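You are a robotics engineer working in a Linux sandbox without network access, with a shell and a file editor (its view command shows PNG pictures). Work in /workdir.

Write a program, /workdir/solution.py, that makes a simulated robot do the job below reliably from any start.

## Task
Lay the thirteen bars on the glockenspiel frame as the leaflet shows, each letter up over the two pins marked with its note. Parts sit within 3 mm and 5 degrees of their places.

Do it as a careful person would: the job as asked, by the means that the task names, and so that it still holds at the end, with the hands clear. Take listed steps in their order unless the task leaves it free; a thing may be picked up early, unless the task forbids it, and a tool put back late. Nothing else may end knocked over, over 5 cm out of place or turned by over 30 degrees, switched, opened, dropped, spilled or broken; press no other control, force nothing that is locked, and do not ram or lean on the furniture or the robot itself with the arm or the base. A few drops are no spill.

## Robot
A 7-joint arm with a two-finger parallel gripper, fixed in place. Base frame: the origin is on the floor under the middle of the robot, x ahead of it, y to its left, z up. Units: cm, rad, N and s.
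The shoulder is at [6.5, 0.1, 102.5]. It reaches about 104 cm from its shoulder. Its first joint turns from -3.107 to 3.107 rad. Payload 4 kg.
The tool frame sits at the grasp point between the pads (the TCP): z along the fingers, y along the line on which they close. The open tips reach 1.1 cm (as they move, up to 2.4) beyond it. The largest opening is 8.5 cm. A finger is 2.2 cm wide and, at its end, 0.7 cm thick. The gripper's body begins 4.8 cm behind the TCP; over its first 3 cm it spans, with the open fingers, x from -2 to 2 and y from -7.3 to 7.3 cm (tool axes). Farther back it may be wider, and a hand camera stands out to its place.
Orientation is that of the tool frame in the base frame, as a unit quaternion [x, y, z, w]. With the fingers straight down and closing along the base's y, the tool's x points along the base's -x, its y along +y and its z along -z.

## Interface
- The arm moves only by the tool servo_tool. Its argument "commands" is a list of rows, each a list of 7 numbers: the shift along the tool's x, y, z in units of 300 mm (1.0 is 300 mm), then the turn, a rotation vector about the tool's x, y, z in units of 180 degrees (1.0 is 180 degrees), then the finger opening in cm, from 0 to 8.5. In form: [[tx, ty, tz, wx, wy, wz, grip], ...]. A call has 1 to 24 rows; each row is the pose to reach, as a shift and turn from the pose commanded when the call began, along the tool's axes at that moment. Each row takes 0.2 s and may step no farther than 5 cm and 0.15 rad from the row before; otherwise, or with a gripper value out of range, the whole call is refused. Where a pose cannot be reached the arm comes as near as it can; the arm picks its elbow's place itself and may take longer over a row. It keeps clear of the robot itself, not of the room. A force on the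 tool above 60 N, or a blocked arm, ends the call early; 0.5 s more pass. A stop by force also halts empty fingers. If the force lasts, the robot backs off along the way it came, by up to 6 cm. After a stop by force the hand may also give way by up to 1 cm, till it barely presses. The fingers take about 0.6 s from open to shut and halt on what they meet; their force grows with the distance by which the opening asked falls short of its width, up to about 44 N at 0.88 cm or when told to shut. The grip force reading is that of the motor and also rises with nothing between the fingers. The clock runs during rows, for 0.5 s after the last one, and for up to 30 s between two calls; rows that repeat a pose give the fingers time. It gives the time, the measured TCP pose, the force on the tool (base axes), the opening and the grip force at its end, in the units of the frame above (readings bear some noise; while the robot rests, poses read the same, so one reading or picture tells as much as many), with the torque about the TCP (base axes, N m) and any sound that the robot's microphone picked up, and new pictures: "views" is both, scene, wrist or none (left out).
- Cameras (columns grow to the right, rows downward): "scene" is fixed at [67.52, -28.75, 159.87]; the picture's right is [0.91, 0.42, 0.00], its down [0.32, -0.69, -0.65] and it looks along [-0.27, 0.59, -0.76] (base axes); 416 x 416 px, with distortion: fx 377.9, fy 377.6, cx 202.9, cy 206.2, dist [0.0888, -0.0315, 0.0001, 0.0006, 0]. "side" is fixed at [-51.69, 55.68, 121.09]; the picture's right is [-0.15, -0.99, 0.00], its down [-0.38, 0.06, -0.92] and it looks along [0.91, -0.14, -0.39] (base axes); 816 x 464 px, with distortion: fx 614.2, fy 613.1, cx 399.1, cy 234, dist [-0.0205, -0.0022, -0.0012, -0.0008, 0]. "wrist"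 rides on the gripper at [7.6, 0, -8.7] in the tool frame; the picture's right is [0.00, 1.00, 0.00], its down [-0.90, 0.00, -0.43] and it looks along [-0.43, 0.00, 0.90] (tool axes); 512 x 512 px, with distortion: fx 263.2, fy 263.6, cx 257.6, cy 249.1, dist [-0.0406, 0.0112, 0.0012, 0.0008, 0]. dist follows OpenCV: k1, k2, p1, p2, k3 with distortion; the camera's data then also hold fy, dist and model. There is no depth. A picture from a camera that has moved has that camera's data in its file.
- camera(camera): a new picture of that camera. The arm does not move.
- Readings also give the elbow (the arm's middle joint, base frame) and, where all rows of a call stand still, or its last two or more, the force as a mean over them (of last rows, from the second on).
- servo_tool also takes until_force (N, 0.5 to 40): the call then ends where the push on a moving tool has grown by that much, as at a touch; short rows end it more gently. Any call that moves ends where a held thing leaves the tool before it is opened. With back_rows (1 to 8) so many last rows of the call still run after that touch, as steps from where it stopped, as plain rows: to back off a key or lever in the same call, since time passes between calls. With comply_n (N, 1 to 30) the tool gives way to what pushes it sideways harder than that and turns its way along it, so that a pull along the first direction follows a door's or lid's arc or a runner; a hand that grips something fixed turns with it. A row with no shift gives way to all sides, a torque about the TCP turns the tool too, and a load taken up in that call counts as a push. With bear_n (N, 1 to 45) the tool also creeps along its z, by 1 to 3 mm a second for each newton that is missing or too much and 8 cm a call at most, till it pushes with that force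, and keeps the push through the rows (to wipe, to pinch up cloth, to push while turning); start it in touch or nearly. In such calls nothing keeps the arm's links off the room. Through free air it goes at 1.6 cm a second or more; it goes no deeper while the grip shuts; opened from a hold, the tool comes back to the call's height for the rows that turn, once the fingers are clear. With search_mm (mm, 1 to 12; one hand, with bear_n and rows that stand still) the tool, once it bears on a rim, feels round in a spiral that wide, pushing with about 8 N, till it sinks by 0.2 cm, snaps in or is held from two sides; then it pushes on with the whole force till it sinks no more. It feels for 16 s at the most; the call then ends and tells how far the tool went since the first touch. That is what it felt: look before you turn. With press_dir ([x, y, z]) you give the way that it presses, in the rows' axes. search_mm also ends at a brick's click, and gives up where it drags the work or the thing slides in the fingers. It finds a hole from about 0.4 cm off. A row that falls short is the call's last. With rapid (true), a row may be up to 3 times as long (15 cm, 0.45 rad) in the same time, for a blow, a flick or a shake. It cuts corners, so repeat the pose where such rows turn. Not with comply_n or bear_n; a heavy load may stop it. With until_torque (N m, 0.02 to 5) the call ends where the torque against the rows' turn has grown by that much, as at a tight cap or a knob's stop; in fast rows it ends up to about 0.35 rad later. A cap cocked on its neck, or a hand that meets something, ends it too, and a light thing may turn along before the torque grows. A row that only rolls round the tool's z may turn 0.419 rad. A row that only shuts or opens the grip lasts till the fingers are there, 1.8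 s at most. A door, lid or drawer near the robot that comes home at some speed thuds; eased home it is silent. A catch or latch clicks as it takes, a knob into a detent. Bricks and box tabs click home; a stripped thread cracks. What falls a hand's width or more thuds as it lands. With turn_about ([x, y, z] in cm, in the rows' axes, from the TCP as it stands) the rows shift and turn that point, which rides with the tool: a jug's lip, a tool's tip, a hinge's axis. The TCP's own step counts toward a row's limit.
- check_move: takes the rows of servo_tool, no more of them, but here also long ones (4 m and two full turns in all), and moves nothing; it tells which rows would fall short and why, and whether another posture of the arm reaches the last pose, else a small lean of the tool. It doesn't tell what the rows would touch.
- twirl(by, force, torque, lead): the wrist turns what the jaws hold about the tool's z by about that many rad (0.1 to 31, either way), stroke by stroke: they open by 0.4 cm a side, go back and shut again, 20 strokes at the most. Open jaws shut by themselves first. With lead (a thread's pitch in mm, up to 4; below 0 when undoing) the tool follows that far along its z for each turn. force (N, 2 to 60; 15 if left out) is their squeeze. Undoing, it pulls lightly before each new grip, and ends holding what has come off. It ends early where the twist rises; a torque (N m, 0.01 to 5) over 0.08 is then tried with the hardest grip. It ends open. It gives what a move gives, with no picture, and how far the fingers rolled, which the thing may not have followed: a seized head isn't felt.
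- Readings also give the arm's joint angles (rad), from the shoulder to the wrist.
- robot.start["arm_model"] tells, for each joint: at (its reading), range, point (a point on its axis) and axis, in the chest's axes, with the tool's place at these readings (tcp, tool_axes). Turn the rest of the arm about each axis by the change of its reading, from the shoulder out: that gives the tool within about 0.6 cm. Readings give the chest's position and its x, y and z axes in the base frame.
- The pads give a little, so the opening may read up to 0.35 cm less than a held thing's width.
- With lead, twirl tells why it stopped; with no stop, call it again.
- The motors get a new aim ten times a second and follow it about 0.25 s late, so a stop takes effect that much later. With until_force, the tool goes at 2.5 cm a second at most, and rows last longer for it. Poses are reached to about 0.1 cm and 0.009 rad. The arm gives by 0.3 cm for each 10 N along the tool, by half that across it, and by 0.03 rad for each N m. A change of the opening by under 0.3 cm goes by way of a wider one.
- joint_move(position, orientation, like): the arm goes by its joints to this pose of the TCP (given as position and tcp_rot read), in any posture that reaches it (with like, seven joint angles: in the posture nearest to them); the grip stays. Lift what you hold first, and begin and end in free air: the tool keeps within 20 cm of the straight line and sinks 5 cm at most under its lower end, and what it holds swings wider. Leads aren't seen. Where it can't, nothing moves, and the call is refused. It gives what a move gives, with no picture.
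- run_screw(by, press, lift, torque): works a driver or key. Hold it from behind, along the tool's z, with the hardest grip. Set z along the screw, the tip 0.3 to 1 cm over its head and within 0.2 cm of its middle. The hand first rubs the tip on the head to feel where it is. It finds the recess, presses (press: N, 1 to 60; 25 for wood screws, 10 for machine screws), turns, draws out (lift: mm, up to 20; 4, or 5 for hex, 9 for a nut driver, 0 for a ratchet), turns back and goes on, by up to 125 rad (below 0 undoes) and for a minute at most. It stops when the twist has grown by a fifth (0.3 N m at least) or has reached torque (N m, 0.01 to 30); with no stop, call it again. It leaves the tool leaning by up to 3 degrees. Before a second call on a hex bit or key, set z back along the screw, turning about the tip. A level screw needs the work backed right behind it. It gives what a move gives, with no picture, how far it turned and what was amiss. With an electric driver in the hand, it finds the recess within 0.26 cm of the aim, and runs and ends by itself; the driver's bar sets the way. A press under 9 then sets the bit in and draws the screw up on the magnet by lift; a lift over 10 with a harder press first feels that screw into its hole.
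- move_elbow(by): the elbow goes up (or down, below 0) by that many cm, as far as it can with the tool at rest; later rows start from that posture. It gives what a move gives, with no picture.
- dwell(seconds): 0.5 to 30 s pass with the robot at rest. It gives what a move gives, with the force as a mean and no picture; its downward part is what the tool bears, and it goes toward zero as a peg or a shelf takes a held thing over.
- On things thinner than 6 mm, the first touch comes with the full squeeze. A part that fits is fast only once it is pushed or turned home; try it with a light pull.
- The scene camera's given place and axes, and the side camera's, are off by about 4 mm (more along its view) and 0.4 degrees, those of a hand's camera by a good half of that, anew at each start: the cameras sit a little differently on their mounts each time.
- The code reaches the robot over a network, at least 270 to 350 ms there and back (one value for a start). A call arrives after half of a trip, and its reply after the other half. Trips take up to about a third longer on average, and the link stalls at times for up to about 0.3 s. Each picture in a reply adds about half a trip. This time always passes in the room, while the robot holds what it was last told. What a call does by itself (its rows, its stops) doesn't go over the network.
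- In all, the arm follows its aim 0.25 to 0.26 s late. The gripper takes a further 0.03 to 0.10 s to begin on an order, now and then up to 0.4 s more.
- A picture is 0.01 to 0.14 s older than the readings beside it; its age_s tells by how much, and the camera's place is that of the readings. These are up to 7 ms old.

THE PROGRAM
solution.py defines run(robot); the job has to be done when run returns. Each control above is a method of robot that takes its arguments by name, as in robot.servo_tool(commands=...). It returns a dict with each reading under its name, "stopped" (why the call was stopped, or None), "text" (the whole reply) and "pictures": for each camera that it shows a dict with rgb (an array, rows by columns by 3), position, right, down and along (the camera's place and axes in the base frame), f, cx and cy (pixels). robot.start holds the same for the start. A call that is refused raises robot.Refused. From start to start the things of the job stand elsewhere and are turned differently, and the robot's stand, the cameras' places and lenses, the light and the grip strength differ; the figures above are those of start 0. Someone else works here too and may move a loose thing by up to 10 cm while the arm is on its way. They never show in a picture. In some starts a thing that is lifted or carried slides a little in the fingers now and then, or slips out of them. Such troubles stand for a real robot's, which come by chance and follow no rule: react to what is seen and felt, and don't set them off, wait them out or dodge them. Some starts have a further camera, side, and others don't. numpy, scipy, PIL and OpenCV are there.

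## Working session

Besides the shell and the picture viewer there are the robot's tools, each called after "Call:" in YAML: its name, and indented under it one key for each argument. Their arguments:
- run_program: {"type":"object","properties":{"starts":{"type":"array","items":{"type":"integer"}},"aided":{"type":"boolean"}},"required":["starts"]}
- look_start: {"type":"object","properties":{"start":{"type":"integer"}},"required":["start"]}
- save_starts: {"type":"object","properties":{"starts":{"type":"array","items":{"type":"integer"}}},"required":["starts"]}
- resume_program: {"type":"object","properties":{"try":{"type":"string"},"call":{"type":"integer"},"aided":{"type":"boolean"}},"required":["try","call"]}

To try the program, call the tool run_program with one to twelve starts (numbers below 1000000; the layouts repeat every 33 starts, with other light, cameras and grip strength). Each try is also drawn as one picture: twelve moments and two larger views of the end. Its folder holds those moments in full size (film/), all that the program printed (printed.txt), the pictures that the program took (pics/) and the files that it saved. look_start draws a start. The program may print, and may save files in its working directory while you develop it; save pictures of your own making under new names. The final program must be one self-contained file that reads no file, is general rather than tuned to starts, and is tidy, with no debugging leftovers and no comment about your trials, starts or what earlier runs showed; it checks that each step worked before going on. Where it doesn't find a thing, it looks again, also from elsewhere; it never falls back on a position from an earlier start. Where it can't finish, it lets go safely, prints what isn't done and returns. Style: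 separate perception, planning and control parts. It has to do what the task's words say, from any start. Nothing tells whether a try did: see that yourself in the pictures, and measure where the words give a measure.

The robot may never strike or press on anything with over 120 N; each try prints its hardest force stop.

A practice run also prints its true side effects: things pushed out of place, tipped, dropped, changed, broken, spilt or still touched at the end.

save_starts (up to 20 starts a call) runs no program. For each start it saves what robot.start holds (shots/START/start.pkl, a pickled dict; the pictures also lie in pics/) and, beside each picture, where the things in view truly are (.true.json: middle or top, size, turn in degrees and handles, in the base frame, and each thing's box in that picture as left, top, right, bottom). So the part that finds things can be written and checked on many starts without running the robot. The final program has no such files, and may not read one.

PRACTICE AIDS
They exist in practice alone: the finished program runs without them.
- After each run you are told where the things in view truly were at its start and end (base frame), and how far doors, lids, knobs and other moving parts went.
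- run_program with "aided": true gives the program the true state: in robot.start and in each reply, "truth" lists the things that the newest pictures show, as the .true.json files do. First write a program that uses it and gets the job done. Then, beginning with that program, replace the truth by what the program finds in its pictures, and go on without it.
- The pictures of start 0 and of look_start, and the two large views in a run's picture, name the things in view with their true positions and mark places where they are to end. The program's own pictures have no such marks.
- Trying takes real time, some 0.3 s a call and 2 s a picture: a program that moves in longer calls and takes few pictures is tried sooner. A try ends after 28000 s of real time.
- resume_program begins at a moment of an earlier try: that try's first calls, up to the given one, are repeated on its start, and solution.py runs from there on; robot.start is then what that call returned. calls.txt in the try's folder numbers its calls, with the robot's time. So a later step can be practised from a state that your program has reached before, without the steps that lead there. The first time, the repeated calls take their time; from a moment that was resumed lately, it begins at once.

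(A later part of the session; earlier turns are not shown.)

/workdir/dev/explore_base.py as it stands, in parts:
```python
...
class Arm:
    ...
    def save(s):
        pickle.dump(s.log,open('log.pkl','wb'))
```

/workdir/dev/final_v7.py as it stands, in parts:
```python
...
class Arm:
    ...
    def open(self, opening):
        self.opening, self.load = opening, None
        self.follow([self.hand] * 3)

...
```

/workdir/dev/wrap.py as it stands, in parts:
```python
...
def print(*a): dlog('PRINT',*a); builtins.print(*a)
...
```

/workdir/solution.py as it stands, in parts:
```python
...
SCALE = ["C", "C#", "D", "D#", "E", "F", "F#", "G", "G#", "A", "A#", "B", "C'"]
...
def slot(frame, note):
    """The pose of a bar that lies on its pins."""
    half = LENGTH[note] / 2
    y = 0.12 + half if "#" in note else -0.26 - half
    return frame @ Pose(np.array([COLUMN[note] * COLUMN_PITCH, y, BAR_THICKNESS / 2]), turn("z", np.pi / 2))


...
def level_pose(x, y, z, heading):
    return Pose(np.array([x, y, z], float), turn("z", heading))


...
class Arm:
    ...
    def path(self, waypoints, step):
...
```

View /workdir/runs/041_start904410/film.png

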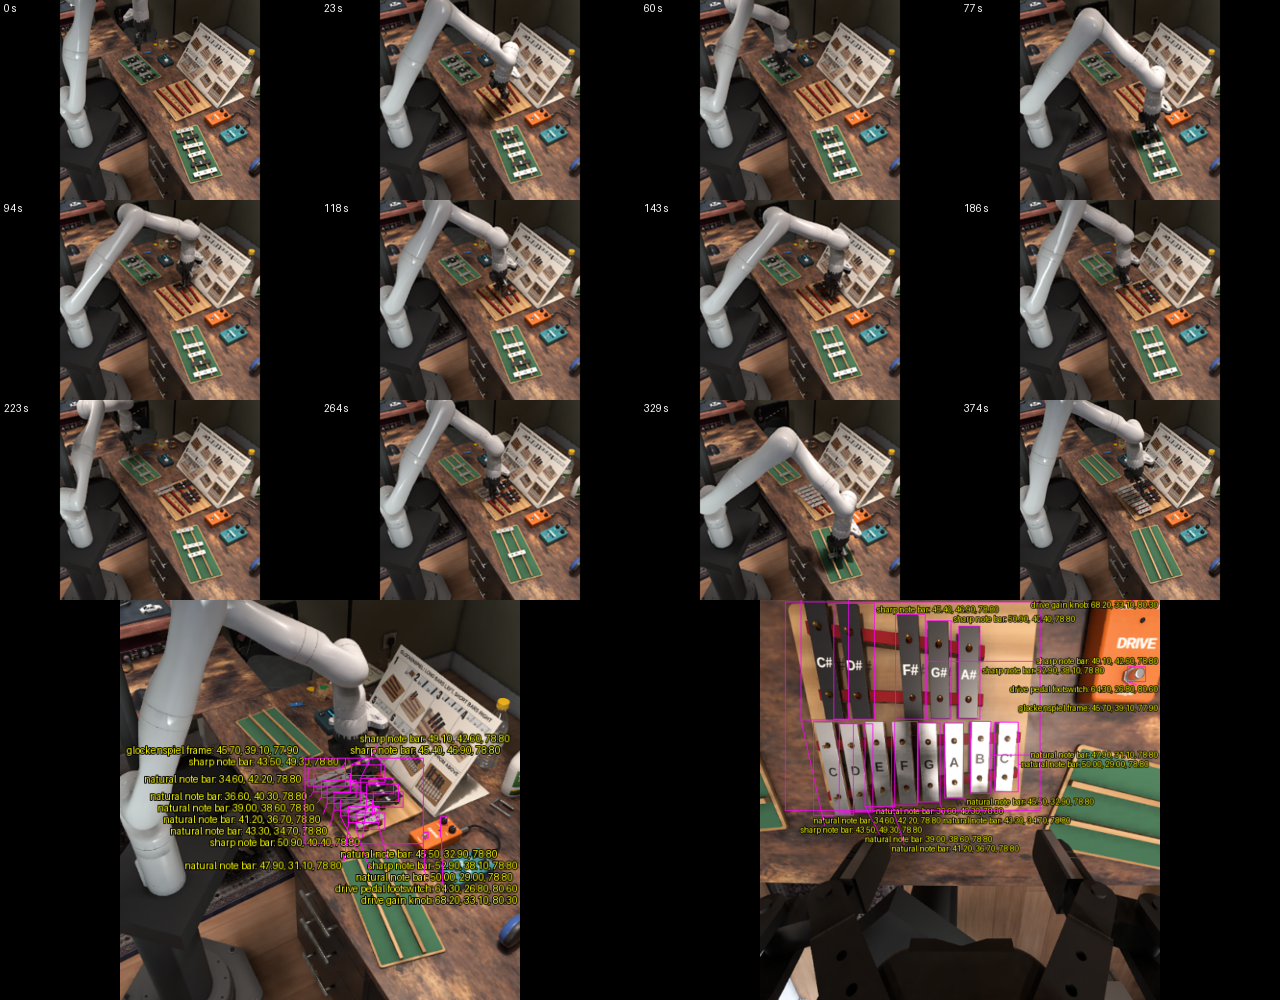

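```bash
cd /workdir && grep -n -A8 "^def slot\|^def level_pose" solution.py; cat > dev/measure.py <<'E'
import sys,numpy as np
sys.path.insert(0,'/workdir/dev')
from final_v7 import *
def measure(name,frame,yaw,bars):
    fr=level_pose(*frame,78.55,np.radians(yaw))
    out={}
    for b in bars:
        n=min(SCALE,key=lambda n:np.linalg.norm(slot(fr,n).at[:2]-b))
        out[n]=np.linalg.norm(slot(fr,n).at[:2]-b)
    print(name,'yaw',yaw,len(out),'worst %.2f'%max(out.values()),' '.join('%s %.2f'%(n,out[n]) for n in SCALE if n in out))
if __name__=='__main__':
  for yaw in (-44.5,-45,-45.5):
    measure(471059,(42.4,42.5),yaw,[(42.4,36.2)])
    measure(693293,(56.4,49.6),yaw,[(63.6,48.4)])
    measure(137708,(56.4,42.6),yaw,[(60.6,32.3)])
    measure(904410,(45.7,39.1),yaw,[(34.6,42.2),(36.6,40.3),(39.0,38.6),(41.2,36.7),(43.3,34.7),(45.5,32.9),(47.9,31.1),(50.0,29.0),(43.5,49.3),(45.4,46.9),(49.1,42.6),(50.9,40.4),(52.9,38.1)])
E
python3 dev/measure.py; ls -la --time-style=full-iso runs/040_start29/printed.txt runs/041_start8123/solution.py runs/041_start8123/printed.txt runs/041_start904410/printed.txt dev/final_v7.py; ls runs | sed 's/.*start//' | sort -nu | tr '\n' ' '; python3 -c "
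print([s%33 for s in (8123,9240,10357,11474,12591,137708,248825,359942,471059,582176,693293,904410)])"
```

```text
115:def slot(frame, note):
116-    """The pose of a bar that lies on its pins."""
117-    half = LENGTH[note] / 2
118-    y = 0.12 + half if "#" in note else -0.26 - half
119-    return frame @ Pose(np.array([COLUMN[note] * COLUMN_PITCH, y, BAR_THICKNESS / 2]), turn("z", np.pi / 2))
120-
121-
122-@lru_cache
123-def pin_places():
--
238:def level_pose(x, y, z, heading):
239-    return Pose(np.array([x, y, z], float), turn("z", heading))
240-
241-
242-def covers(pose, half_size, points):
243-    """Which points lie over or under a rectangle in the x and y of a pose."""
244-    return (np.abs(pose.inner(points)[..., :2]) < half_size).all(-1)
245-
246-
471059 yaw -44.5 1 worst 0.11 A 0.11
693293 yaw -44.5 1 worst 0.22 A# 0.22
137708 yaw -44.5 1 worst 0.19 C' 0.19
904410 yaw -44.5 13 worst 0.30 C 0.30 C# 0.17 D 0.08 D# 0.15 E 0.21 F 0.25 F# 0.06 G 0.08 G# 0.10 A 0.15 A# 0.04 B 0.19 C' 0.03
471059 yaw -45 1 worst 0.16 A 0.16
693293 yaw -45 1 worst 0.16 A# 0.16
137708 yaw -45 1 worst 0.14 C' 0.14
904410 yaw -45 13 worst 0.24 C 0.23 C# 0.12 D 0.05 D# 0.09 E 0.16 F 0.23 F# 0.09 G 0.04 G# 0.15 A 0.12 A# 0.07 B 0.24 C' 0.12
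471059 yaw -45.5 1 worst 0.22 A 0.22
693293 yaw -45.5 1 worst 0.10 A# 0.10
137708 yaw -45.5 1 worst 0.14 C' 0.14
904410 yaw -45.5 13 worst 0.30 C 0.20 C# 0.12 D 0.10 D# 0.03 E 0.12 F 0.22 F# 0.12 G 0.04 G# 0.19 A 0.11 A# 0.13 B 0.30 C' 0.22
-rw-r--r-- 1 agent agent 75826 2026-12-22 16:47:57.564448017 +0000 dev/final_v7.py
-rw-r--r-- 1 agent agent    37 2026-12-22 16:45:27.438243431 +0000 runs/040_start29/printed.txt
-rw-r--r-- 1 agent agent    37 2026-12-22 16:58:46.854207530 +0000 runs/041_start8123/printed.txt
-rw-r--r-- 1 agent agent 75826 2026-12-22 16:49:43.169323844 +0000 runs/041_start8123/solution.py
-rw-r--r-- 1 agent agent    37 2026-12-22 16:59:26.810205736 +0000 runs/041_start904410/printed.txt
0 1 2 3 4 5 6 7 8 9 10 11 12 13 14 15 16 17 18 19 20 21 22 23 24 25 26 27 28 29 30 31 32 33 34 35 36 37 38 39 40 41 42 43 44 45 46 47 48 49 50 51 52 53 54 56 1001 2016 3011 4007 5000 6021 7013 8123 9240 10357 11474 12591 20001 20304 20405 20708 20910 21011 21819 137708 248825 322021 322223 322526 322728 323637 323738 359942 471059 582176 693293 904410 [5, 0, 28, 23, 18, 32, 5, 11, 17, 23, 29, 12]
```

Call:
run_program:
  starts: [495001,518135,541269,564403,587538,610672,633806,656940,680074,703210,726344,749478]

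```text
start 495001: the program ran to its end; ended at 369 s after 173 calls; force stops 0; side effects: none; picture: runs/042_start495001/film.png
truly, at the start (base frame, cm): natural note bar middle [17.0, 66.3, 77.9], turned -48.0 degrees; sharp note bar middle [22.9, 60.8, 77.9], turned -46.0 degrees; natural note bar middle [75.2, 8.9, 77.9], turned -33.0 degrees; sharp note bar middle [59.1, 18.7, 77.9], turned -31.0 degrees; natural note bar middle [11.6, 72.3, 77.9], turned -48.0 degrees; natural note bar middle [63.4, 16.7, 77.9], turned -34.0 degrees; sharp note bar middle [28.3, 54.8, 77.9], turned -45.0 degrees; natural note bar middle [20.0, 63.6, 77.9], turned -43.0 degrees; sharp note bar middle [71.2, 11.5, 77.9], turned -36.0 degrees; natural note bar middle [55.2, 21.3, 77.9], turned -34.0 degrees; sharp note bar middle [14.4, 69.4, 77.9], turned -45.0 degrees; natural note bar middle [67.3, 14.1, 77.9], turned -31.0 degrees; natural note bar middle [25.5, 57.7, 77.9], turned -48.0 degrees; glockenspiel frame middle [53.0, 46.0, 77.9], turned -45.0 degrees; bar rest middle [20.0, 63.6, 76.8], turned -46.0 degrees; drive pedal footswitch middle [71.3, 33.9, 80.6], slid to -0.0 (shut 0.0, open 0.2)
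truly, at the end (base frame, cm): natural note bar middle [41.6, 49.2, 78.8], turned -45.0 degrees; sharp note bar middle [50.7, 56.2, 78.8], turned -45.0 degrees; natural note bar middle [43.9, 47.4, 78.8], turned -45.0 degrees; sharp note bar middle [52.6, 53.9, 78.8], turned -45.0 degrees; natural note bar middle [46.3, 45.5, 78.8], turned -45.0 degrees; natural note bar middle [48.4, 43.6, 78.8], turned -45.0 degrees; sharp note bar middle [56.4, 49.6, 78.8], turned -45.0 degrees; natural note bar middle [50.7, 41.7, 78.8], turned -45.0 degrees; sharp note bar middle [58.2, 47.4, 78.8], turned -45.0 degrees; natural note bar middle [52.8, 39.9, 78.8], turned -45.0 degrees; sharp note bar middle [60.3, 45.1, 78.8], turned -45.0 degrees; natural note bar middle [54.9, 38.0, 78.8], turned -45.0 degrees; natural note bar middle [57.2, 35.9, 78.8], turned -45.0 degrees; glockenspiel frame middle [52.9, 46.1, 77.9], turned -45.0 degrees; drive pedal footswitch middle [71.3, 33.9, 80.6], slid to -0.0 (shut 0.0, open 0.2); drive gain knob middle [75.2, 40.2, 80.3], turned to 135.0 degrees (shut 0.0, open 270.0)
truly, parts that move: drive pedal footswitch slides from 0 (shut) to 2 (open) mm: -0 at the start, -0 to -0 on the way, -0 at the end; drive gain knob turns from 0 (shut) to 270 (open) degrees: 135 at the start, 135 to 135 on the way, 135 at the end; echo pedal footswitch slides from 0 (shut) to 2 (open) mm: -0 at the start, -0 to -0 on the way, -0 at the end; metronome switch turns from -12 (shut) to 12 (open) degrees: -12 at the start, -12 to -12 on the way, -12 at the end; tempo dial turns from 0 (shut) to 270 (open) degrees: 67.5 at the start, 67.5 to 67.5 on the way, 67.5 at the end
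All thirteen bars lie on their pins.

start 518135: the program ran to its end; ended at 377 s after 171 calls; force stops 0; side effects: none; picture: runs/042_start518135/film.png
truly, at the start (base frame, cm): natural note bar middle [18.7, 63.9, 77.9], turned -36.0 degrees; sharp note bar middle [25.6, 59.7, 77.9], turned -35.0 degrees; natural note bar middle [76.3, 7.1, 77.9], turned -51.0 degrees; sharp note bar middle [64.1, 21.5, 77.9], turned -49.0 degrees; natural note bar middle [12.2, 68.7, 77.9], turned -36.0 degrees; natural note bar middle [67.5, 18.2, 77.9], turned -52.0 degrees; sharp note bar middle [32.1, 54.9, 77.9], turned -33.0 degrees; natural note bar middle [22.3, 61.9, 77.9], turned -32.0 degrees; sharp note bar middle [73.3, 10.8, 77.9], turned -54.0 degrees; natural note bar middle [61.2, 25.1, 77.9], turned -52.0 degrees; sharp note bar middle [15.6, 66.4, 77.9], turned -33.0 degrees; natural note bar middle [70.4, 14.5, 77.9], turned -49.0 degrees; natural note bar middle [28.8, 57.2, 77.9], turned -36.0 degrees; bar rest middle [68.7, 16.1, 76.8], turned -52.0 degrees
truly, at the end (base frame, cm): natural note bar middle [41.6, 49.1, 78.8], turned -45.0 degrees; sharp note bar middle [50.8, 56.3, 78.8], turned -45.0 degrees; natural note bar middle [44.1, 47.3, 78.8], turned -45.0 degrees; sharp note bar middle [52.8, 53.9, 78.8], turned -45.0 degrees; natural note bar middle [46.2, 45.5, 78.8], turned -45.0 degrees; natural note bar middle [48.3, 43.5, 78.8], turned -45.0 degrees; sharp note bar middle [56.4, 49.4, 78.8], turned -45.0 degrees; natural note bar middle [50.6, 41.7, 78.8], turned -45.0 degrees; sharp note bar middle [58.3, 47.4, 78.8], turned -45.0 degrees; natural note bar middle [52.8, 39.8, 78.8], turned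 -45.0 degrees; sharp note bar middle [60.2, 45.0, 78.8], turned -45.0 degrees; natural note bar middle [55.0, 37.9, 78.8], turned -45.0 degrees; natural note bar middle [57.3, 35.8, 78.8], turned -45.0 degrees; glockenspiel frame middle [53.0, 46.0, 77.9], turned -45.0 degrees; drive pedal footswitch middle [71.4, 33.9, 80.6], slid to -0.0 (shut 0.0, open 0.2); drive gain knob middle [75.2, 40.1, 80.3], turned to 135.0 degrees (shut 0.0, open 270.0)
truly, parts that move: drive pedal footswitch slides from 0 (shut) to 2 (open) mm: -0 at the start, -0 to -0 on the way, -0 at the end; drive gain knob turns from 0 (shut) to 270 (open) degrees: 135 at the start, 135 to 135 on the way, 135 at the end; echo pedal footswitch slides from 0 (shut) to 2 (open) mm: -0 at the start, -0 to -0 on the way, -0 at the end; metronome switch turns from -12 (shut) to 12 (open) degrees: -12 at the start, -12 to -12 on the way, -12 at the end; tempo dial turns from 0 (shut) to 270 (open) degrees: 67.5 at the start, 67.5 to 67.5 on the way, 67.5 at the end
All thirteen bars lie on their pins.

start 541269: the program ran to its end; ended at 359 s after 177 calls; force stops 0; side effects: none; picture: runs/042_start541269/film.png
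truly, at the start (base frame, cm): natural note bar middle [16.0, 65.8, 77.9], turned -48.0 degrees; sharp note bar middle [21.8, 60.2, 77.9], turned -47.0 degrees; natural note bar middle [74.0, 9.8, 77.9], turned -45.0 degrees; sharp note bar middle [60.5, 22.9, 77.9], turned -44.0 degrees; natural note bar middle [10.7, 71.8, 77.9], turned -48.0 degrees; natural note bar middle [64.2, 19.9, 77.9], turned -47.0 degrees; sharp note bar middle [27.2, 54.1, 77.9], turned -45.0 degrees; natural note bar middle [19.1, 63.1, 77.9], turned -44.0 degrees; sharp note bar middle [70.8, 13.2, 77.9], turned -48.0 degrees; natural note bar middle [57.2, 26.2, 77.9], turned -46.0 degrees; sharp note bar middle [13.5, 68.9, 77.9], turned -45.0 degrees; natural note bar middle [67.5, 16.5, 77.9], turned -44.0 degrees; natural note bar middle [24.4, 57.1, 77.9], turned -48.0 degrees; bar rest middle [65.6, 18.0, 76.8], turned -46.0 degrees
truly, at the end (base frame, cm): natural note bar middle [38.0, 52.8, 78.8], turned -45.0 degrees; sharp note bar middle [47.2, 59.8, 78.8], turned -45.0 degrees; natural note bar middle [40.3, 50.9, 78.8], turned -45.0 degrees; sharp note bar middle [49.1, 57.4, 78.8], turned -45.0 degrees; natural note bar middle [42.5, 49.1, 78.8], turned -45.0 degrees; natural note bar middle [44.8, 47.2, 78.8], turned -45.0 degrees; sharp note bar middle [52.7, 53.2, 78.8], turned -45.0 degrees; natural note bar middle [47.0, 45.3, 78.8], turned -45.0 degrees; sharp note bar middle [54.6, 50.9, 78.8], turned -45.0 degrees; natural note bar middle [49.2, 43.4, 78.8], turned -45.0 degrees; sharp note bar middle [56.6, 48.8, 78.8], turned -45.0 degrees; natural note bar middle [51.5, 41.6, 78.8], turned -45.0 degrees; natural note bar middle [53.7, 39.5, 78.8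], turned -45.0 degrees; glockenspiel frame middle [49.3, 49.6, 77.9], turned -45.0 degrees; drive pedal footswitch middle [67.8, 37.4, 80.6], slid to -0.0 (shut 0.0, open 0.2); drive gain knob middle [71.7, 43.7, 80.3], turned to 135.0 degrees (shut 0.0, open 270.0)
truly, parts that move: drive pedal footswitch slides from 0 (shut) to 2 (open) mm: -0 at the start, -0 to -0 on the way, -0 at the end; drive gain knob turns from 0 (shut) to 270 (open) degrees: 135 at the start, 135 to 135 on the way, 135 at the end; echo pedal footswitch slides from 0 (shut) to 2 (open) mm: -0 at the start, -0 to -0 on the way, -0 at the end; metronome switch turns from -12 (shut) to 12 (open) degrees: -12 at the start, -12 to -12 on the way, -12 at the end; tempo dial turns from 0 (shut) to 270 (open) degrees: 67.5 at the start, 67.5 to 67.5 on the way, 67.5 at the end
All thirteen bars lie on their pins.

start 564403: the program ran to its end; ended at 352 s after 160 calls; force stops 0; side effects: none; picture: runs/042_start564403/film.png
truly, at the start (base frame, cm): natural note bar middle [14.9, 65.9, 77.9], turned -47.0 degrees; sharp note bar middle [20.8, 60.4, 77.9], turned -46.0 degrees; natural note bar middle [70.2, 6.1, 77.9], turned -49.0 degrees; sharp note bar middle [57.5, 20.1, 77.9], turned -47.0 degrees; natural note bar middle [9.4, 71.8, 77.9], turned -47.0 degrees; natural note bar middle [61.0, 16.9, 77.9], turned -50.0 degrees; sharp note bar middle [26.3, 54.5, 77.9], turned -44.0 degrees; natural note bar middle [18.0, 63.3, 77.9], turned -43.0 degrees; sharp note bar middle [67.1, 9.7, 77.9], turned -52.0 degrees; natural note bar middle [54.5, 23.7, 77.9], turned -50.0 degrees; sharp note bar middle [12.3, 69.0, 77.9], turned -44.0 degrees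; natural note bar middle [64.1, 13.3, 77.9], turned -47.0 degrees; natural note bar middle [23.4, 57.3, 77.9], turned -47.0 degrees; glockenspiel frame middle [46.0, 46.0, 77.9], turned -45.0 degrees; drive pedal footswitch middle [64.3, 33.9, 80.6], slid to -0.0 (shut 0.0, open 0.2); bar rest middle [62.3, 14.9, 76.8], turned -50.0 degrees
truly, at the end (base frame, cm): natural note bar middle [34.5, 49.3, 78.8], turned -45.0 degrees; sharp note bar middle [43.7, 56.3, 78.8], turned -45.0 degrees; natural note bar middle [36.7, 47.5, 78.8], turned -45.0 degrees; sharp note bar middle [45.4, 54.0, 78.8], turned -46.0 degrees; natural note bar middle [39.0, 45.7, 78.8], turned -45.0 degrees; natural note bar middle [41.1, 43.7, 78.8], turned -45.0 degrees; sharp note bar middle [49.3, 49.6, 78.8], turned -45.0 degrees; natural note bar middle [43.4, 41.8, 78.8], turned -45.0 degrees; sharp note bar middle [51.1, 47.4, 78.8], turned -45.0 degrees; natural note bar middle [45.5, 39.9, 78.8], turned -45.0 degrees; sharp note bar middle [53.1, 45.1, 78.8], turned -45.0 degrees; natural note bar middle [47.7, 38.0, 78.8], turned -45.0 degrees; natural note bar middle [50.0, 35.9, 78.8], turned -46.0 degrees; glockenspiel frame middle [45.8, 46.1, 77.9], turned -45.0 degrees; drive pedal footswitch middle [64.3, 33.9, 80.6], slid to -0.0 (shut 0.0, open 0.2); drive gain knob middle [68.2, 40.2, 80.3], turned to 135.0 degrees (shut 0.0, open 270.0)
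truly, parts that move: drive pedal footswitch slides from 0 (shut) to 2 (open) mm: -0 at the start, -0 to -0 on the way, -0 at the end; drive gain knob turns from 0 (shut) to 270 (open) degrees: 135 at the start, 135 to 135 on the way, 135 at the end; echo pedal footswitch slides from 0 (shut) to 2 (open) mm: -0 at the start, -0 to -0 on the way, -0 at the end; metronome switch turns from -12 (shut) to 12 (open) degrees: -12 at the start, -12 to -12 on the way, -12 at the end; tempo dial turns from 0 (shut) to 270 (open) degrees: 67.5 at the start, 67.5 to 67.5 on the way, 67.5 at the end
All thirteen bars lie on their pins.

start 587538: the program ran to its end; ended at 357 s after 164 calls; force stops 0; side effects: none; picture: runs/042_start587538/film.png
truly, at the start (base frame, cm): natural note bar middle [16.7, 68.4, 77.9], turned -57.0 degrees; sharp note bar middle [21.6, 62.0, 77.9], turned -56.0 degrees; natural note bar middle [71.2, 10.9, 77.9], turned -44.0 degrees; sharp note bar middle [57.5, 23.8, 77.9], turned -43.0 degrees; natural note bar middle [12.3, 75.2, 77.9], turned -57.0 degrees; natural note bar middle [61.3, 20.9, 77.9], turned -46.0 degrees; sharp note bar middle [26.0, 55.3, 77.9], turned -54.0 degrees; natural note bar middle [19.2, 65.3, 77.9], turned -53.0 degrees; sharp note bar middle [67.9, 14.2, 77.9], turned -47.0 degrees; natural note bar middle [54.2, 27.1, 77.9], turned -46.0 degrees; sharp note bar middle [14.6, 71.9, 77.9], turned -54.0 degrees; natural note bar middle [64.6, 17.5, 77.9], turned -43.0 degrees; natural note bar middle [23.6, 58.5, 77.9], turned -57.0 degrees; bar rest middle [19.2, 65.3, 76.8], turned -55.0 degrees
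truly, at the end (base frame, cm): natural note bar middle [38.0, 52.9, 78.8], turned -45.0 degrees; sharp note bar middle [47.3, 59.9, 78.8], turned -45.0 degrees; natural note bar middle [40.4, 51.0, 78.8], turned -45.0 degrees; sharp note bar middle [49.0, 57.5, 78.8], turned -45.0 degrees; natural note bar middle [42.5, 49.2, 78.8], turned -45.0 degrees; natural note bar middle [44.7, 47.3, 78.8], turned -45.0 degrees; sharp note bar middle [52.7, 53.2, 78.8], turned -45.0 degrees; natural note bar middle [46.9, 45.4, 78.8], turned -45.0 degrees; sharp note bar middle [54.6, 51.0, 78.8], turned -45.0 degrees; natural note bar middle [49.1, 43.5, 78.8], turned -45.0 degrees; sharp note bar middle [56.6, 48.6, 78.8], turned -45.0 degrees; natural note bar middle [51.3, 41.7, 78.8], turned -45.0 degrees; natural note bar middle [53.6, 39.6, 78.8], turned -45.0 degrees; glockenspiel frame middle [49.3, 49.7, 77.9], turned -45.0 degrees; drive pedal footswitch middle [67.8, 37.4, 80.6], slid to -0.0 (shut 0.0, open 0.2); drive gain knob middle [71.7, 43.7, 80.3], turned to 135.0 degrees (shut 0.0, open 270.0)
truly, parts that move: drive pedal footswitch slides from 0 (shut) to 2 (open) mm: -0 at the start, -0 to -0 on the way, -0 at the end; drive gain knob turns from 0 (shut) to 270 (open) degrees: 135 at the start, 135 to 135 on the way, 135 at the end; echo pedal footswitch slides from 0 (shut) to 2 (open) mm: -0 at the start, -0 to -0 on the way, -0 at the end; metronome switch turns from -12 (shut) to 12 (open) degrees: -12 at the start, -12 to -12 on the way, -12 at the end; tempo dial turns from 0 (shut) to 270 (open) degrees: 67.5 at the start, 67.5 to 67.5 on the way, 67.5 at the end
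All thirteen bars lie on their pins.

start 610672: the program ran to its end; ended at 370 s after 179 calls; force stops 0; side effects: none; picture: runs/042_start610672/film.png
truly, at the start (base frame, cm): natural note bar middle [23.6, 64.1, 77.9], turned -32.0 degrees; sharp note bar middle [30.7, 60.4, 77.9], turned -30.0 degrees; natural note bar middle [83.8, 8.7, 77.9], turned -34.0 degrees; sharp note bar middle [68.0, 19.0, 77.9], turned -33.0 degrees; natural note bar middle [16.7, 68.4, 77.9], turned -32.0 degrees; natural note bar middle [72.2, 16.8, 77.9], turned -36.0 degrees; sharp note bar middle [37.6, 56.2, 77.9], turned -29.0 degrees; natural note bar middle [27.2, 62.4, 77.9], turned -27.0 degrees; sharp note bar middle [79.9, 11.4, 77.9], turned -37.0 degrees; natural note bar middle [64.1, 21.6, 77.9], turned -35.0 degrees; sharp note bar middle [20.2, 66.4, 77.9], turned -29.0 degrees; natural note bar middle [76.1, 14.1, 77.9], turned -33.0 degrees; natural note bar middle [34.1, 58.2, 77.9], turned -32.0 degrees
truly, at the end (base frame, cm): natural note bar middle [48.7, 49.3, 78.8], turned -45.0 degrees; sharp note bar middle [57.8, 56.4, 78.8], turned -45.0 degrees; natural note bar middle [50.9, 47.5, 78.8], turned -45.0 degrees; sharp note bar middle [59.7, 53.8, 78.8], turned -45.0 degrees; natural note bar middle [53.2, 45.6, 78.8], turned -45.0 degrees; natural note bar middle [55.3, 43.7, 78.8], turned -45.0 degrees; sharp note bar middle [63.3, 49.5, 78.8], turned -45.0 degrees; natural note bar middle [57.6, 41.8, 78.8], turned -45.0 degrees; sharp note bar middle [65.4, 47.3, 78.8], turned -45.0 degrees; natural note bar middle [59.7, 39.8, 78.8], turned -45.0 degrees; sharp note bar middle [67.2, 45.0, 78.8], turned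 -45.0 degrees; natural note bar middle [61.9, 37.9, 78.8], turned -45.0 degrees; natural note bar middle [64.2, 35.9, 78.8], turned -45.0 degrees; glockenspiel frame middle [60.0, 46.1, 77.9], turned -45.0 degrees; drive pedal footswitch middle [78.4, 33.9, 80.6], slid to -0.0 (shut 0.0, open 0.2); drive gain knob middle [82.3, 40.1, 80.3], turned to 135.0 degrees (shut 0.0, open 270.0)
truly, parts that move: drive pedal footswitch slides from 0 (shut) to 2 (open) mm: -0 at the start, -0 to -0 on the way, -0 at the end; drive gain knob turns from 0 (shut) to 270 (open) degrees: 135 at the start, 135 to 135 on the way, 135 at the end; echo pedal footswitch slides from 0 (shut) to 2 (open) mm: -0 at the start, -0 to -0 on the way, -0 at the end; metronome switch turns from -12 (shut) to 12 (open) degrees: -12 at the start, -12 to -12 on the way, -12 at the end; tempo dial turns from 0 (shut) to 270 (open) degrees: 67.5 at the start, 67.5 to 67.5 on the way, 67.5 at the end
All thirteen bars lie on their pins.

start 633806: the program ran to its end; ended at 402 s after 186 calls; force stops 0; side effects: none; picture: runs/042_start633806/film.png
truly, at the start (base frame, cm): natural note bar middle [12.6, 52.2, 77.9], turned -45.0 degrees; sharp note bar middle [18.7, 46.9, 77.9], turned -44.0 degrees; natural note bar middle [73.6, -5.2, 77.9], turned -37.0 degrees; sharp note bar middle [58.3, 5.8, 77.9], turned -35.0 degrees; natural note bar middle [6.9, 57.9, 77.9], turned -45.0 degrees; natural note bar middle [62.4, 3.4, 77.9], turned -38.0 degrees; sharp note bar middle [24.4, 41.1, 77.9], turned -42.0 degrees; natural note bar middle [15.8, 49.6, 77.9], turned -41.0 degrees; sharp note bar middle [69.9, -2.4, 77.9], turned -40.0 degrees; natural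 note bar middle [54.6, 8.6, 77.9], turned -38.0 degrees; sharp note bar middle [9.9, 55.1, 77.9], turned -42.0 degrees; natural note bar middle [66.1, 0.5, 77.9], turned -35.0 degrees; natural note bar middle [21.5, 43.9, 77.9], turned -45.0 degrees; bar rest middle [64.1, 1.7, 76.8], turned -38.0 degrees; drive pedal footswitch middle [67.8, 23.2, 80.6], slid to -0.0 (shut 0.0, open 0.2); echo pedal footswitch middle [76.3, 14.8, 80.6], slid to -0.0 (shut 0.0, open 0.2)
truly, at the end (base frame, cm): natural note bar middle [37.9, 38.7, 78.8], turned -45.0 degrees; sharp note bar middle [47.1, 45.7, 78.8], turned -45.0 degrees; natural note bar middle [40.2, 36.8, 78.8], turned -45.0 degrees; sharp note bar middle [49.1, 43.4, 78.8], turned -45.0 degrees; natural note bar middle [42.4, 35.0, 78.8], turned -45.0 degrees; natural note bar middle [44.6, 33.0, 78.8], turned -45.0 degrees; sharp note bar middle [52.7, 39.1, 78.8], turned -45.0 degrees; natural note bar middle [47.0, 31.1, 78.8], turned -45.0 degrees; sharp note bar middle [54.6, 36.9, 78.8], turned -45.0 degrees; natural note bar middle [49.2, 29.3, 78.8], turned -45.0 degrees; sharp note bar middle [56.5, 34.5, 78.8], turned -45.0 degrees; natural note bar middle [51.4, 27.4, 78.8], turned -45.0 degrees; natural note bar middle [53.6, 25.3, 78.8], turned -45.0 degrees; glockenspiel frame middle [49.3, 35.5, 77.9], turned -45.0 degrees; drive pedal footswitch middle [67.8, 23.2, 80.6], slid to -0.0 (shut 0.0, open 0.2); drive gain knob middle [71.7, 29.5, 80.3], turned to 135.0 degrees (shut 0.0, open 270.0)
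truly, parts that move: drive pedal footswitch slides from 0 (shut) to 2 (open) mm: -0 at the start, -0 to -0 on the way, -0 at the end; echo pedal footswitch slides from 0 (shut) to 2 (open) mm: -0 at the start, -0 to -0 on the way, -0 at the end; metronome switch turns from -12 (shut) to 12 (open) degrees: -12 at the start, -12 to -12 on the way, -12 at the end; tempo dial turns from 0 (shut) to 270 (open) degrees: 67.5 at the start, 67.5 to 67.5 on the way, 67.5 at the end; drive gain knob turns from 0 (shut) to 270 (open) degrees: 135 at the start, 135 to 135 on the way, 135 at the end
All thirteen bars lie on their pins.

start 656940: the program ran to its end; ended at 372 s after 170 calls; force stops 0; side effects: none; picture: runs/042_start656940/film.png
truly, at the start (base frame, cm): natural note bar middle [23.5, 64.6, 77.9], turned -47.0 degrees; sharp note bar middle [29.4, 59.2, 77.9], turned -45.0 degrees; natural note bar middle [80.1, 7.9, 77.9], turned -54.0 degrees; sharp note bar middle [68.8, 23.0, 77.9], turned -53.0 degrees; natural note bar middle [17.9, 70.5, 77.9], turned -47.0 degrees; natural note bar middle [72.0, 19.5, 77.9], turned -56.0 degrees; sharp note bar middle [35.0, 53.3, 77.9], turned -44.0 degrees; natural note bar middle [26.6, 62.0, 77.9], turned -42.0 degrees; sharp note bar middle [77.4, 11.7, 77.9], turned -57.0 degrees; natural note bar middle [66.1, 26.8, 77.9], turned -56.0 degrees; sharp note bar middle [20.8, 67.7, 77.9], turned -44.0 degrees; natural note bar middle [74.7, 15.6, 77.9], turned -53.0 degrees; natural note bar middle [32.1, 56.2, 77.9], turned -47.0 degrees; glockenspiel frame middle [56.6, 49.5, 77.9], turned -45.0 degrees
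truly, at the end (base frame, cm): natural note bar middle [45.2, 52.8, 78.8], turned -45.0 degrees; sharp note bar middle [54.3, 59.7, 78.8], turned -46.0 degrees; natural note bar middle [47.5, 50.8, 78.8], turned -45.0 degrees; sharp note bar middle [56.2, 57.4, 78.8], turned -45.0 degrees; natural note bar middle [49.7, 49.1, 78.8], turned -45.0 degrees; natural note bar middle [51.7, 47.1, 78.8], turned -45.0 degrees; sharp note bar middle [60.0, 53.2, 78.8], turned -45.0 degrees; natural note bar middle [54.0, 45.2, 78.8], turned -45.0 degrees; sharp note bar middle [61.7, 50.8, 78.8], turned -45.0 degrees; natural note bar middle [56.3, 43.4, 78.8], turned -45.0 degrees; sharp note bar middle [63.6, 48.5, 78.8], turned -45.0 degrees; natural note bar middle [58.5, 41.4, 78.8], turned -45.0 degrees; natural note bar middle [60.7, 39.5, 78.8], turned -45.0 degrees; glockenspiel frame middle [56.5, 49.6, 77.9], turned -45.0 degrees; drive pedal footswitch middle [74.9, 37.4, 80.6], slid to -0.0 (shut 0.0, open 0.2); drive gain knob middle [78.8, 43.7, 80.3], turned to 135.0 degrees (shut 0.0, open 270.0)
truly, parts that move: drive pedal footswitch slides from 0 (shut) to 2 (open) mm: -0 at the start, -0 to -0 on the way, -0 at the end; drive gain knob turns from 0 (shut) to 270 (open) degrees: 135 at the start, 135 to 135 on the way, 135 at the end; echo pedal footswitch slides from 0 (shut) to 2 (open) mm: -0 at the start, -0 to -0 on the way, -0 at the end; tempo dial turns from 0 (shut) to 270 (open) degrees: 67.5 at the start, 67.5 to 67.5 on the way, 67.5 at the end; metronome switch turns from -12 (shut) to 12 (open) degrees: -12 at the start, -12 to -12 on the way, -12 at the end
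All thirteen bars lie on their pins.

start 680074: the program ran to its end; ended at 381 s after 177 calls; force stops 0; side effects: none; picture: runs/042_start680074/film.png
truly, at the start (base frame, cm): natural note bar middle [16.2, 67.9, 77.9], turned -60.0 degrees; sharp note bar middle [20.7, 61.2, 77.9], turned -59.0 degrees; natural note bar middle [77.8, 9.5, 77.9], turned -42.0 degrees; sharp note bar middle [63.7, 21.8, 77.9], turned -41.0 degrees; natural note bar middle [12.2, 74.9, 77.9], turned -60.0 degrees; natural note bar middle [67.5, 19.1, 77.9], turned -44.0 degrees; sharp note bar middle [24.7, 54.2, 77.9], turned -57.0 degrees; natural note bar middle [18.6, 64.6, 77.9], turned -56.0 degrees; sharp note bar middle [74.4, 12.7, 77.9], turned -45.0 degrees; natural note bar middle [60.2, 25.0, 77.9], turned -44.0 degrees; sharp note bar middle [14.3, 71.4, 77.9], turned -57.0 degrees; natural note bar middle [71.0, 15.9, 77.9], turned -41.0 degrees; natural note bar middle [22.6, 57.6, 77.9], turned -60.0 degrees; bar rest middle [18.6, 64.6, 76.8], turned -58.0 degrees
truly, at the end (base frame, cm): natural note bar middle [38.2, 52.8, 78.8], turned -45.0 degrees; sharp note bar middle [47.4, 59.8, 78.8], turned -45.0 degrees; natural note bar middle [40.4, 51.0, 78.8], turned -45.0 degrees; sharp note bar middle [49.3, 57.4, 78.8], turned -45.0 degrees; natural note bar middle [42.8, 49.0, 78.8], turned -45.0 degrees; natural note bar middle [44.7, 47.1, 78.8], turned -45.0 degrees; sharp note bar middle [53.0, 53.1, 78.8], turned -45.0 degrees; natural note bar middle [47.1, 45.3, 78.8], turned -46.0 degrees; sharp note bar middle [54.7, 50.8, 78.8], turned -45.0 degrees; natural note bar middle [49.2, 43.4, 78.8], turned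 -45.0 degrees; sharp note bar middle [56.7, 48.5, 78.8], turned -45.0 degrees; natural note bar middle [51.5, 41.5, 78.8], turned -46.0 degrees; natural note bar middle [53.6, 39.3, 78.8], turned -45.0 degrees; glockenspiel frame middle [49.4, 49.6, 77.9], turned -45.0 degrees; drive pedal footswitch middle [67.8, 37.4, 80.6], slid to -0.0 (shut 0.0, open 0.2); drive gain knob middle [71.7, 43.7, 80.3], turned to 135.0 degrees (shut 0.0, open 270.0)
truly, parts that move: drive pedal footswitch slides from 0 (shut) to 2 (open) mm: -0 at the start, -0 to -0 on the way, -0 at the end; drive gain knob turns from 0 (shut) to 270 (open) degrees: 135 at the start, 135 to 135 on the way, 135 at the end; metronome switch turns from -12 (shut) to 12 (open) degrees: -12 at the start, -12 to -12 on the way, -12 at the end; tempo dial turns from 0 (shut) to 270 (open) degrees: 67.5 at the start, 67.5 to 67.5 on the way, 67.5 at the end; echo pedal footswitch slides from 0 (shut) to 2 (open) mm: -0 at the start, -0 to -0 on the way, -0 at the end
All thirteen bars lie on their pins.

start 703210: the program ran to its end; ended at 372 s after 169 calls; force stops 0; side effects: none; picture: runs/042_start703210/film.png
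truly, at the start (base frame, cm): natural note bar middle [10.0, 65.5, 77.9], turned -39.0 degrees; sharp note bar middle [16.6, 60.9, 77.9], turned -38.0 degrees; natural note bar middle [65.7, 8.3, 77.9], turned -46.0 degrees; sharp note bar middle [52.3, 21.5, 77.9], turned -44.0 degrees; natural note bar middle [3.7, 70.6, 77.9], turned -39.0 degrees; natural note bar middle [56.0, 18.5, 77.9], turned -47.0 degrees; sharp note bar middle [22.9, 55.8, 77.9], turned -36.0 degrees; natural note bar middle [13.4, 63.3, 77.9], turned -35.0 degrees; sharp note bar middle [62.5, 11.7, 77.9], turned -49.0 degrees; natural note bar middle [49.0, 24.9, 77.9], turned -47.0 degrees; sharp note bar middle [6.9, 68.1, 77.9], turned -36.0 degrees; natural note bar middle [59.2, 15.1, 77.9], turned -44.0 degrees; natural note bar middle [19.7, 58.2, 77.9], turned -39.0 degrees; glockenspiel frame middle [42.4, 49.5, 77.9], turned -45.0 degrees; bar rest middle [13.4, 63.3, 76.8], turned -37.0 degrees; drive pedal footswitch middle [60.7, 37.4, 80.6], slid to -0.0 (shut 0.0, open 0.2)
truly, at the end (base frame, cm): natural note bar middle [31.0, 52.9, 78.8], turned -45.0 degrees; sharp note bar middle [40.1, 59.9, 78.8], turned -45.0 degrees; natural note bar middle [33.2, 51.0, 78.8], turned -45.0 degrees; sharp note bar middle [42.1, 57.4, 78.8], turned -45.0 degrees; natural note bar middle [35.4, 49.0, 78.8], turned -46.0 degrees; natural note bar middle [37.6, 47.2, 78.8], turned -45.0 degrees; sharp note bar middle [45.7, 53.1, 78.8], turned -46.0 degrees; natural note bar middle [40.0, 45.3, 78.8], turned -46.0 degrees; sharp note bar middle [47.7, 50.8, 78.8], turned -46.0 degrees; natural note bar middle [42.0, 43.5, 78.8], turned -45.0 degrees; sharp note bar middle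 [49.6, 48.6, 78.8], turned -45.0 degrees; natural note bar middle [44.2, 41.4, 78.8], turned -45.0 degrees; natural note bar middle [46.5, 39.4, 78.8], turned -45.0 degrees; glockenspiel frame middle [42.3, 49.6, 77.9], turned -45.0 degrees; drive pedal footswitch middle [60.7, 37.4, 80.6], slid to -0.0 (shut 0.0, open 0.2); drive gain knob middle [64.6, 43.7, 80.3], turned to 135.0 degrees (shut 0.0, open 270.0)
truly, parts that move: drive pedal footswitch slides from 0 (shut) to 2 (open) mm: -0 at the start, -0 to -0 on the way, -0 at the end; drive gain knob turns from 0 (shut) to 270 (open) degrees: 135 at the start, 135 to 135 on the way, 135 at the end; tempo dial turns from 0 (shut) to 270 (open) degrees: 67.5 at the start, 67.5 to 67.5 on the way, 67.5 at the end; metronome switch turns from -12 (shut) to 12 (open) degrees: -12 at the start, -12 to -12 on the way, -12 at the end; echo pedal footswitch slides from 0 (shut) to 2 (open) mm: -0 at the start, -0 to -0 on the way, -0 at the end
All thirteen bars lie on their pins.

start 726344: the program ran to its end; ended at 379 s after 170 calls; force stops 0; side effects: none; picture: runs/042_start726344/film.png
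truly, at the start (base frame, cm): natural note bar middle [8.6, 64.8, 77.9], turned -50.0 degrees; sharp note bar middle [14.3, 59.1, 77.9], turned -49.0 degrees; natural note bar middle [69.5, 8.3, 77.9], turned -31.0 degrees; sharp note bar middle [53.2, 17.6, 77.9], turned -29.0 degrees; natural note bar middle [3.4, 71.0, 77.9], turned -50.0 degrees; natural note bar middle [57.5, 15.7, 77.9], turned -32.0 degrees; sharp note bar middle [19.4, 52.9, 77.9], turned -47.0 degrees; natural note bar middle [11.6, 62.0, 77.9], turned -46.0 degrees; sharp note bar middle [65.5, 10.8, 77.9], turned -34.0 degrees; natural note bar middle [49.1, 20.1, 77.9], turned -32.0 degrees; sharp note bar middle [6.1, 68.0, 77.9], turned -47.0 degrees; natural note bar middle [61.5, 13.2, 77.9], turned -29.0 degrees; natural note bar middle [16.7, 55.9, 77.9], turned -50.0 degrees; bar rest middle [11.6, 62.0, 76.8], turned -48.0 degrees; glockenspiel frame middle [42.4, 49.5, 77.9], turned -45.0 degrees; tempo dial middle [26.1, 77.4, 79.5], turned to 67.5 degrees (shut 0.0, open 270.0)
truly, at the end (base frame, cm): natural note bar middle [31.1, 52.8, 78.8], turned -45.0 degrees; sharp note bar middle [40.1, 59.7, 78.8], turned -46.0 degrees; natural note bar middle [33.4, 51.0, 78.8], turned -45.0 degrees; sharp note bar middle [42.1, 57.3, 78.8], turned -45.0 degrees; natural note bar middle [35.6, 49.0, 78.8], turned -45.0 degrees; natural note bar middle [37.9, 47.0, 78.8], turned -44.0 degrees; sharp note bar middle [46.0, 53.0, 78.8], turned -45.0 degrees; natural note bar middle [40.0, 45.2, 78.8], turned -45.0 degrees; sharp note bar middle [47.8, 50.8, 78.8], turned -43.0 degrees; natural note bar middle [42.2, 43.3, 78.8], turned -45.0 degrees; sharp note bar middle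 [49.7, 48.4, 78.8], turned -45.0 degrees; natural note bar middle [44.5, 41.4, 78.8], turned -45.0 degrees; natural note bar middle [46.6, 39.3, 78.8], turned -45.0 degrees; glockenspiel frame middle [42.4, 49.5, 77.9], turned -45.0 degrees; drive pedal footswitch middle [60.7, 37.4, 80.6], slid to -0.0 (shut 0.0, open 0.2); drive gain knob middle [64.6, 43.7, 80.3], turned to 135.0 degrees (shut 0.0, open 270.0)
truly, parts that move: tempo dial turns from 0 (shut) to 270 (open) degrees: 67.5 at the start, 67.5 to 67.5 on the way, 67.5 at the end; drive pedal footswitch slides from 0 (shut) to 2 (open) mm: -0 at the start, -0 to -0 on the way, -0 at the end; drive gain knob turns from 0 (shut) to 270 (open) degrees: 135 at the start, 135 to 135 on the way, 135 at the end; metronome switch turns from -12 (shut) to 12 (open) degrees: -12 at the start, -12 to -12 on the way, -12 at the end; echo mix knob turns from 0 (shut) to 270 (open) degrees: 135 at the start, 135 to 135 on the way, 135 at the end
All thirteen bars lie on their pins.

start 749478: the program ran to its end; ended at 354 s after 167 calls; force stops 0; side effects: none; picture: runs/042_start749478/film.png
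truly, at the start (base frame, cm): natural note bar middle [25.1, 67.4, 77.9], turned -45.0 degrees; sharp note bar middle [31.3, 62.2, 77.9], turned -43.0 degrees; natural note bar middle [75.9, 8.2, 77.9], turned -52.0 degrees; sharp note bar middle [64.1, 22.8, 77.9], turned -51.0 degrees; natural note bar middle [19.4, 73.1, 77.9], turned -45.0 degrees; natural note bar middle [67.4, 19.4, 77.9], turned -54.0 degrees; sharp note bar middle [37.0, 56.5, 77.9], turned -42.0 degrees; natural note bar middle [28.3, 64.9, 77.9], turned -40.0 degrees; sharp note bar middle [73.0, 11.9, 77.9], turned -55.0 degrees; natural note bar middle [61.2, 26.5, 77.9], turned -54.0 degrees; sharp note bar middle [22.4, 70.4, 77.9], turned -42.0 degrees; natural note bar middle [70.2, 15.7, 77.9], turned -51.0 degrees; natural note bar middle [34.0, 59.3, 77.9], turned -45.0 degrees; bar rest middle [28.3, 64.9, 76.8], turned -43.0 degrees
truly, at the end (base frame, cm): natural note bar middle [45.2, 52.7, 78.8], turned -45.0 degrees; sharp note bar middle [54.3, 59.8, 78.8], turned -45.0 degrees; natural note bar middle [47.4, 50.9, 78.8], turned -45.0 degrees; sharp note bar middle [56.3, 57.4, 78.8], turned -45.0 degrees; natural note bar middle [49.9, 49.0, 78.8], turned -45.0 degrees; natural note bar middle [51.9, 47.1, 78.8], turned -45.0 degrees; sharp note bar middle [60.0, 53.1, 78.8], turned -45.0 degrees; natural note bar middle [54.1, 45.3, 78.8], turned -45.0 degrees; sharp note bar middle [61.7, 50.8, 78.8], turned -45.0 degrees; natural note bar middle [56.3, 43.3, 78.8], turned -45.0 degrees; sharp note bar middle [63.8, 48.6, 78.8], turned -45.0 degrees; natural note bar middle [58.7, 41.4, 78.8], turned -45.0 degrees; natural note bar middle [60.8, 39.4, 78.8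], turned -46.0 degrees; glockenspiel frame middle [56.5, 49.6, 77.9], turned -45.0 degrees; drive pedal footswitch middle [74.9, 37.4, 80.6], slid to -0.0 (shut 0.0, open 0.2); drive gain knob middle [78.8, 43.7, 80.3], turned to 135.0 degrees (shut 0.0, open 270.0)
truly, parts that move: drive pedal footswitch slides from 0 (shut) to 2 (open) mm: -0 at the start, -0 to -0 on the way, -0 at the end; drive gain knob turns from 0 (shut) to 270 (open) degrees: 135 at the start, 135 to 135 on the way, 135 at the end; echo pedal footswitch slides from 0 (shut) to 2 (open) mm: -0 at the start, -0 to -0 on the way, -0 at the end; metronome switch turns from -12 (shut) to 12 (open) degrees: -12 at the start, -12 to -12 on the way, -12 at the end; tempo dial turns from 0 (shut) to 270 (open) degrees: 67.5 at the start, 67.5 to 67.5 on the way, 67.5 at the end
All thirteen bars lie on their pins.
```

```bash
cd /workdir && cat > dev/m42.py <<'E'
import sys,numpy as np
sys.path.insert(0,'/workdir/dev')
from final_v7 import *
def report(text):
  for line in text.strip().splitlines():
    v=line.split(); p=np.array(v[1:],float).reshape(-1,2)
    fr=level_pose(*p[-1],78.55,np.radians(-45))
    e=np.array([np.linalg.norm(slot(fr,n).at[:2]-b) for n,b in zip(SCALE,p[:13])])
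    print(v[0],len(p)-1,'worst %.2f (%s) mean %.2f'%(e.max(),SCALE[e.argmax()],e.mean()))
if __name__=='__main__': report("""
495001 41.6 49.2 50.7 56.2 43.9 47.4 52.6 53.9 46.3 45.5 48.4 43.6 56.4 49.6 50.7 41.7 58.2 47.4 52.8 39.9 60.3 45.1 54.9 38.0 57.2 35.9 52.9 46.1
518135 41.6 49.1 50.8 56.3 44.1 47.3 52.8 53.9 46.2 45.5 48.3 43.5 56.4 49.4 50.6 41.7 58.3 47.4 52.8 39.8 60.2 45.0 55.0 37.9 57.3 35.8 53.0 46.0
541269 38.0 52.8 47.2 59.8 40.3 50.9 49.1 57.4 42.5 49.1 44.8 47.2 52.7 53.2 47.0 45.3 54.6 50.9 49.2 43.4 56.6 48.8 51.5 41.6 53.7 39.5 49.3 49.6
564403 34.5 49.3 43.7 56.3 36.7 47.5 45.4 54.0 39.0 45.7 41.1 43.7 49.3 49.6 43.4 41.8 51.1 47.4 45.5 39.9 53.1 45.1 47.7 38.0 50.0 35.9 45.8 46.1
587538 38.0 52.9 47.3 59.9 40.4 51.0 49.0 57.5 42.5 49.2 44.7 47.3 52.7 53.2 46.9 45.4 54.6 51.0 49.1 43.5 56.6 48.6 51.3 41.7 53.6 39.6 49.3 49.7
610672 48.7 49.3 57.8 56.4 50.9 47.5 59.7 53.8 53.2 45.6 55.3 43.7 63.3 49.5 57.6 41.8 65.4 47.3 59.7 39.8 67.2 45.0 61.9 37.9 64.2 35.9 60.0 46.1
633806 37.9 38.7 47.1 45.7 40.2 36.8 49.1 43.4 42.4 35.0 44.6 33.0 52.7 39.1 47.0 31.1 54.6 36.9 49.2 29.3 56.5 34.5 51.4 27.4 53.6 25.3 49.3 35.5
656940 45.2 52.8 54.3 59.7 47.5 50.8 56.2 57.4 49.7 49.1 51.7 47.1 60.0 53.2 54.0 45.2 61.7 50.8 56.3 43.4 63.6 48.5 58.5 41.4 60.7 39.5 56.5 49.6
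680074 38.2 52.8 47.4 59.8 40.4 51.0 49.3 57.4 42.8 49.0 44.7 47.1 53.0 53.1 47.1 45.3 54.7 50.8 49.2 43.4 56.7 48.5 51.5 41.5 53.6 39.3 49.4 49.6
703210 31.0 52.9 40.1 59.9 33.2 51.0 42.1 57.4 35.4 49.0 37.6 47.2 45.7 53.1 40.0 45.3 47.7 50.8 42.0 43.5 49.6 48.6 44.2 41.4 46.5 39.4 42.3 49.6
726344 31.1 52.8 40.1 59.7 33.4 51.0 42.1 57.3 35.6 49.0 37.9 47.0 46.0 53.0 40.0 45.2 47.8 50.8 42.2 43.3 49.7 48.4 44.5 41.4 46.6 39.3 42.4 49.5
749478 45.2 52.7 54.3 59.8 47.4 50.9 56.3 57.4 49.9 49.0 51.9 47.1 60.0 53.1 54.1 45.3 61.7 50.8 56.3 43.3 63.8 48.6 58.7 41.4 60.8 39.4 56.5 49.6
""")
E
python3 dev/m42.py
python3 - <<'E'
from PIL import Image
import glob
fs=sorted(glob.glob('/workdir/runs/042_*/film.png'))
o=Image.new('RGB',(1600,750))
for i,f in enumerate(fs):
    o.paste(Image.open(f).crop((760,600,1160,850)),(i%4*400,i//4*250))
o.save('/workdir/dev/ends42.png')
print([ (33*(24000+531*i)+l) for i,l in enumerate((16,19,20,21,22,24,25,26,27,30,31))])
E
ls runs/042_start495001/pics | tail -6
```

```text
495001 13 worst 0.25 (A#) mean 0.13
518135 13 worst 0.22 (G#) mean 0.13
541269 13 worst 0.29 (A#) mean 0.18
564403 13 worst 0.24 (E) mean 0.15
587538 13 worst 0.25 (C#) mean 0.15
610672 13 worst 0.22 (C#) mean 0.14
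633806 13 worst 0.22 (G#) mean 0.14
656940 13 worst 0.20 (F#) mean 0.11
680074 13 worst 0.29 (D#) mean 0.17
703210 13 worst 0.27 (C) mean 0.17
726344 13 worst 0.30 (D) mean 0.16
749478 13 worst 0.19 (E) mean 0.12
[792016, 809542, 827066, 844590, 862114, 879639, 897163, 914687, 932211, 949737, 967261]
207_wrist.json
207_wrist.png
208_wrist.json
208_wrist.png
210_wrist.json
210_wrist.png
```

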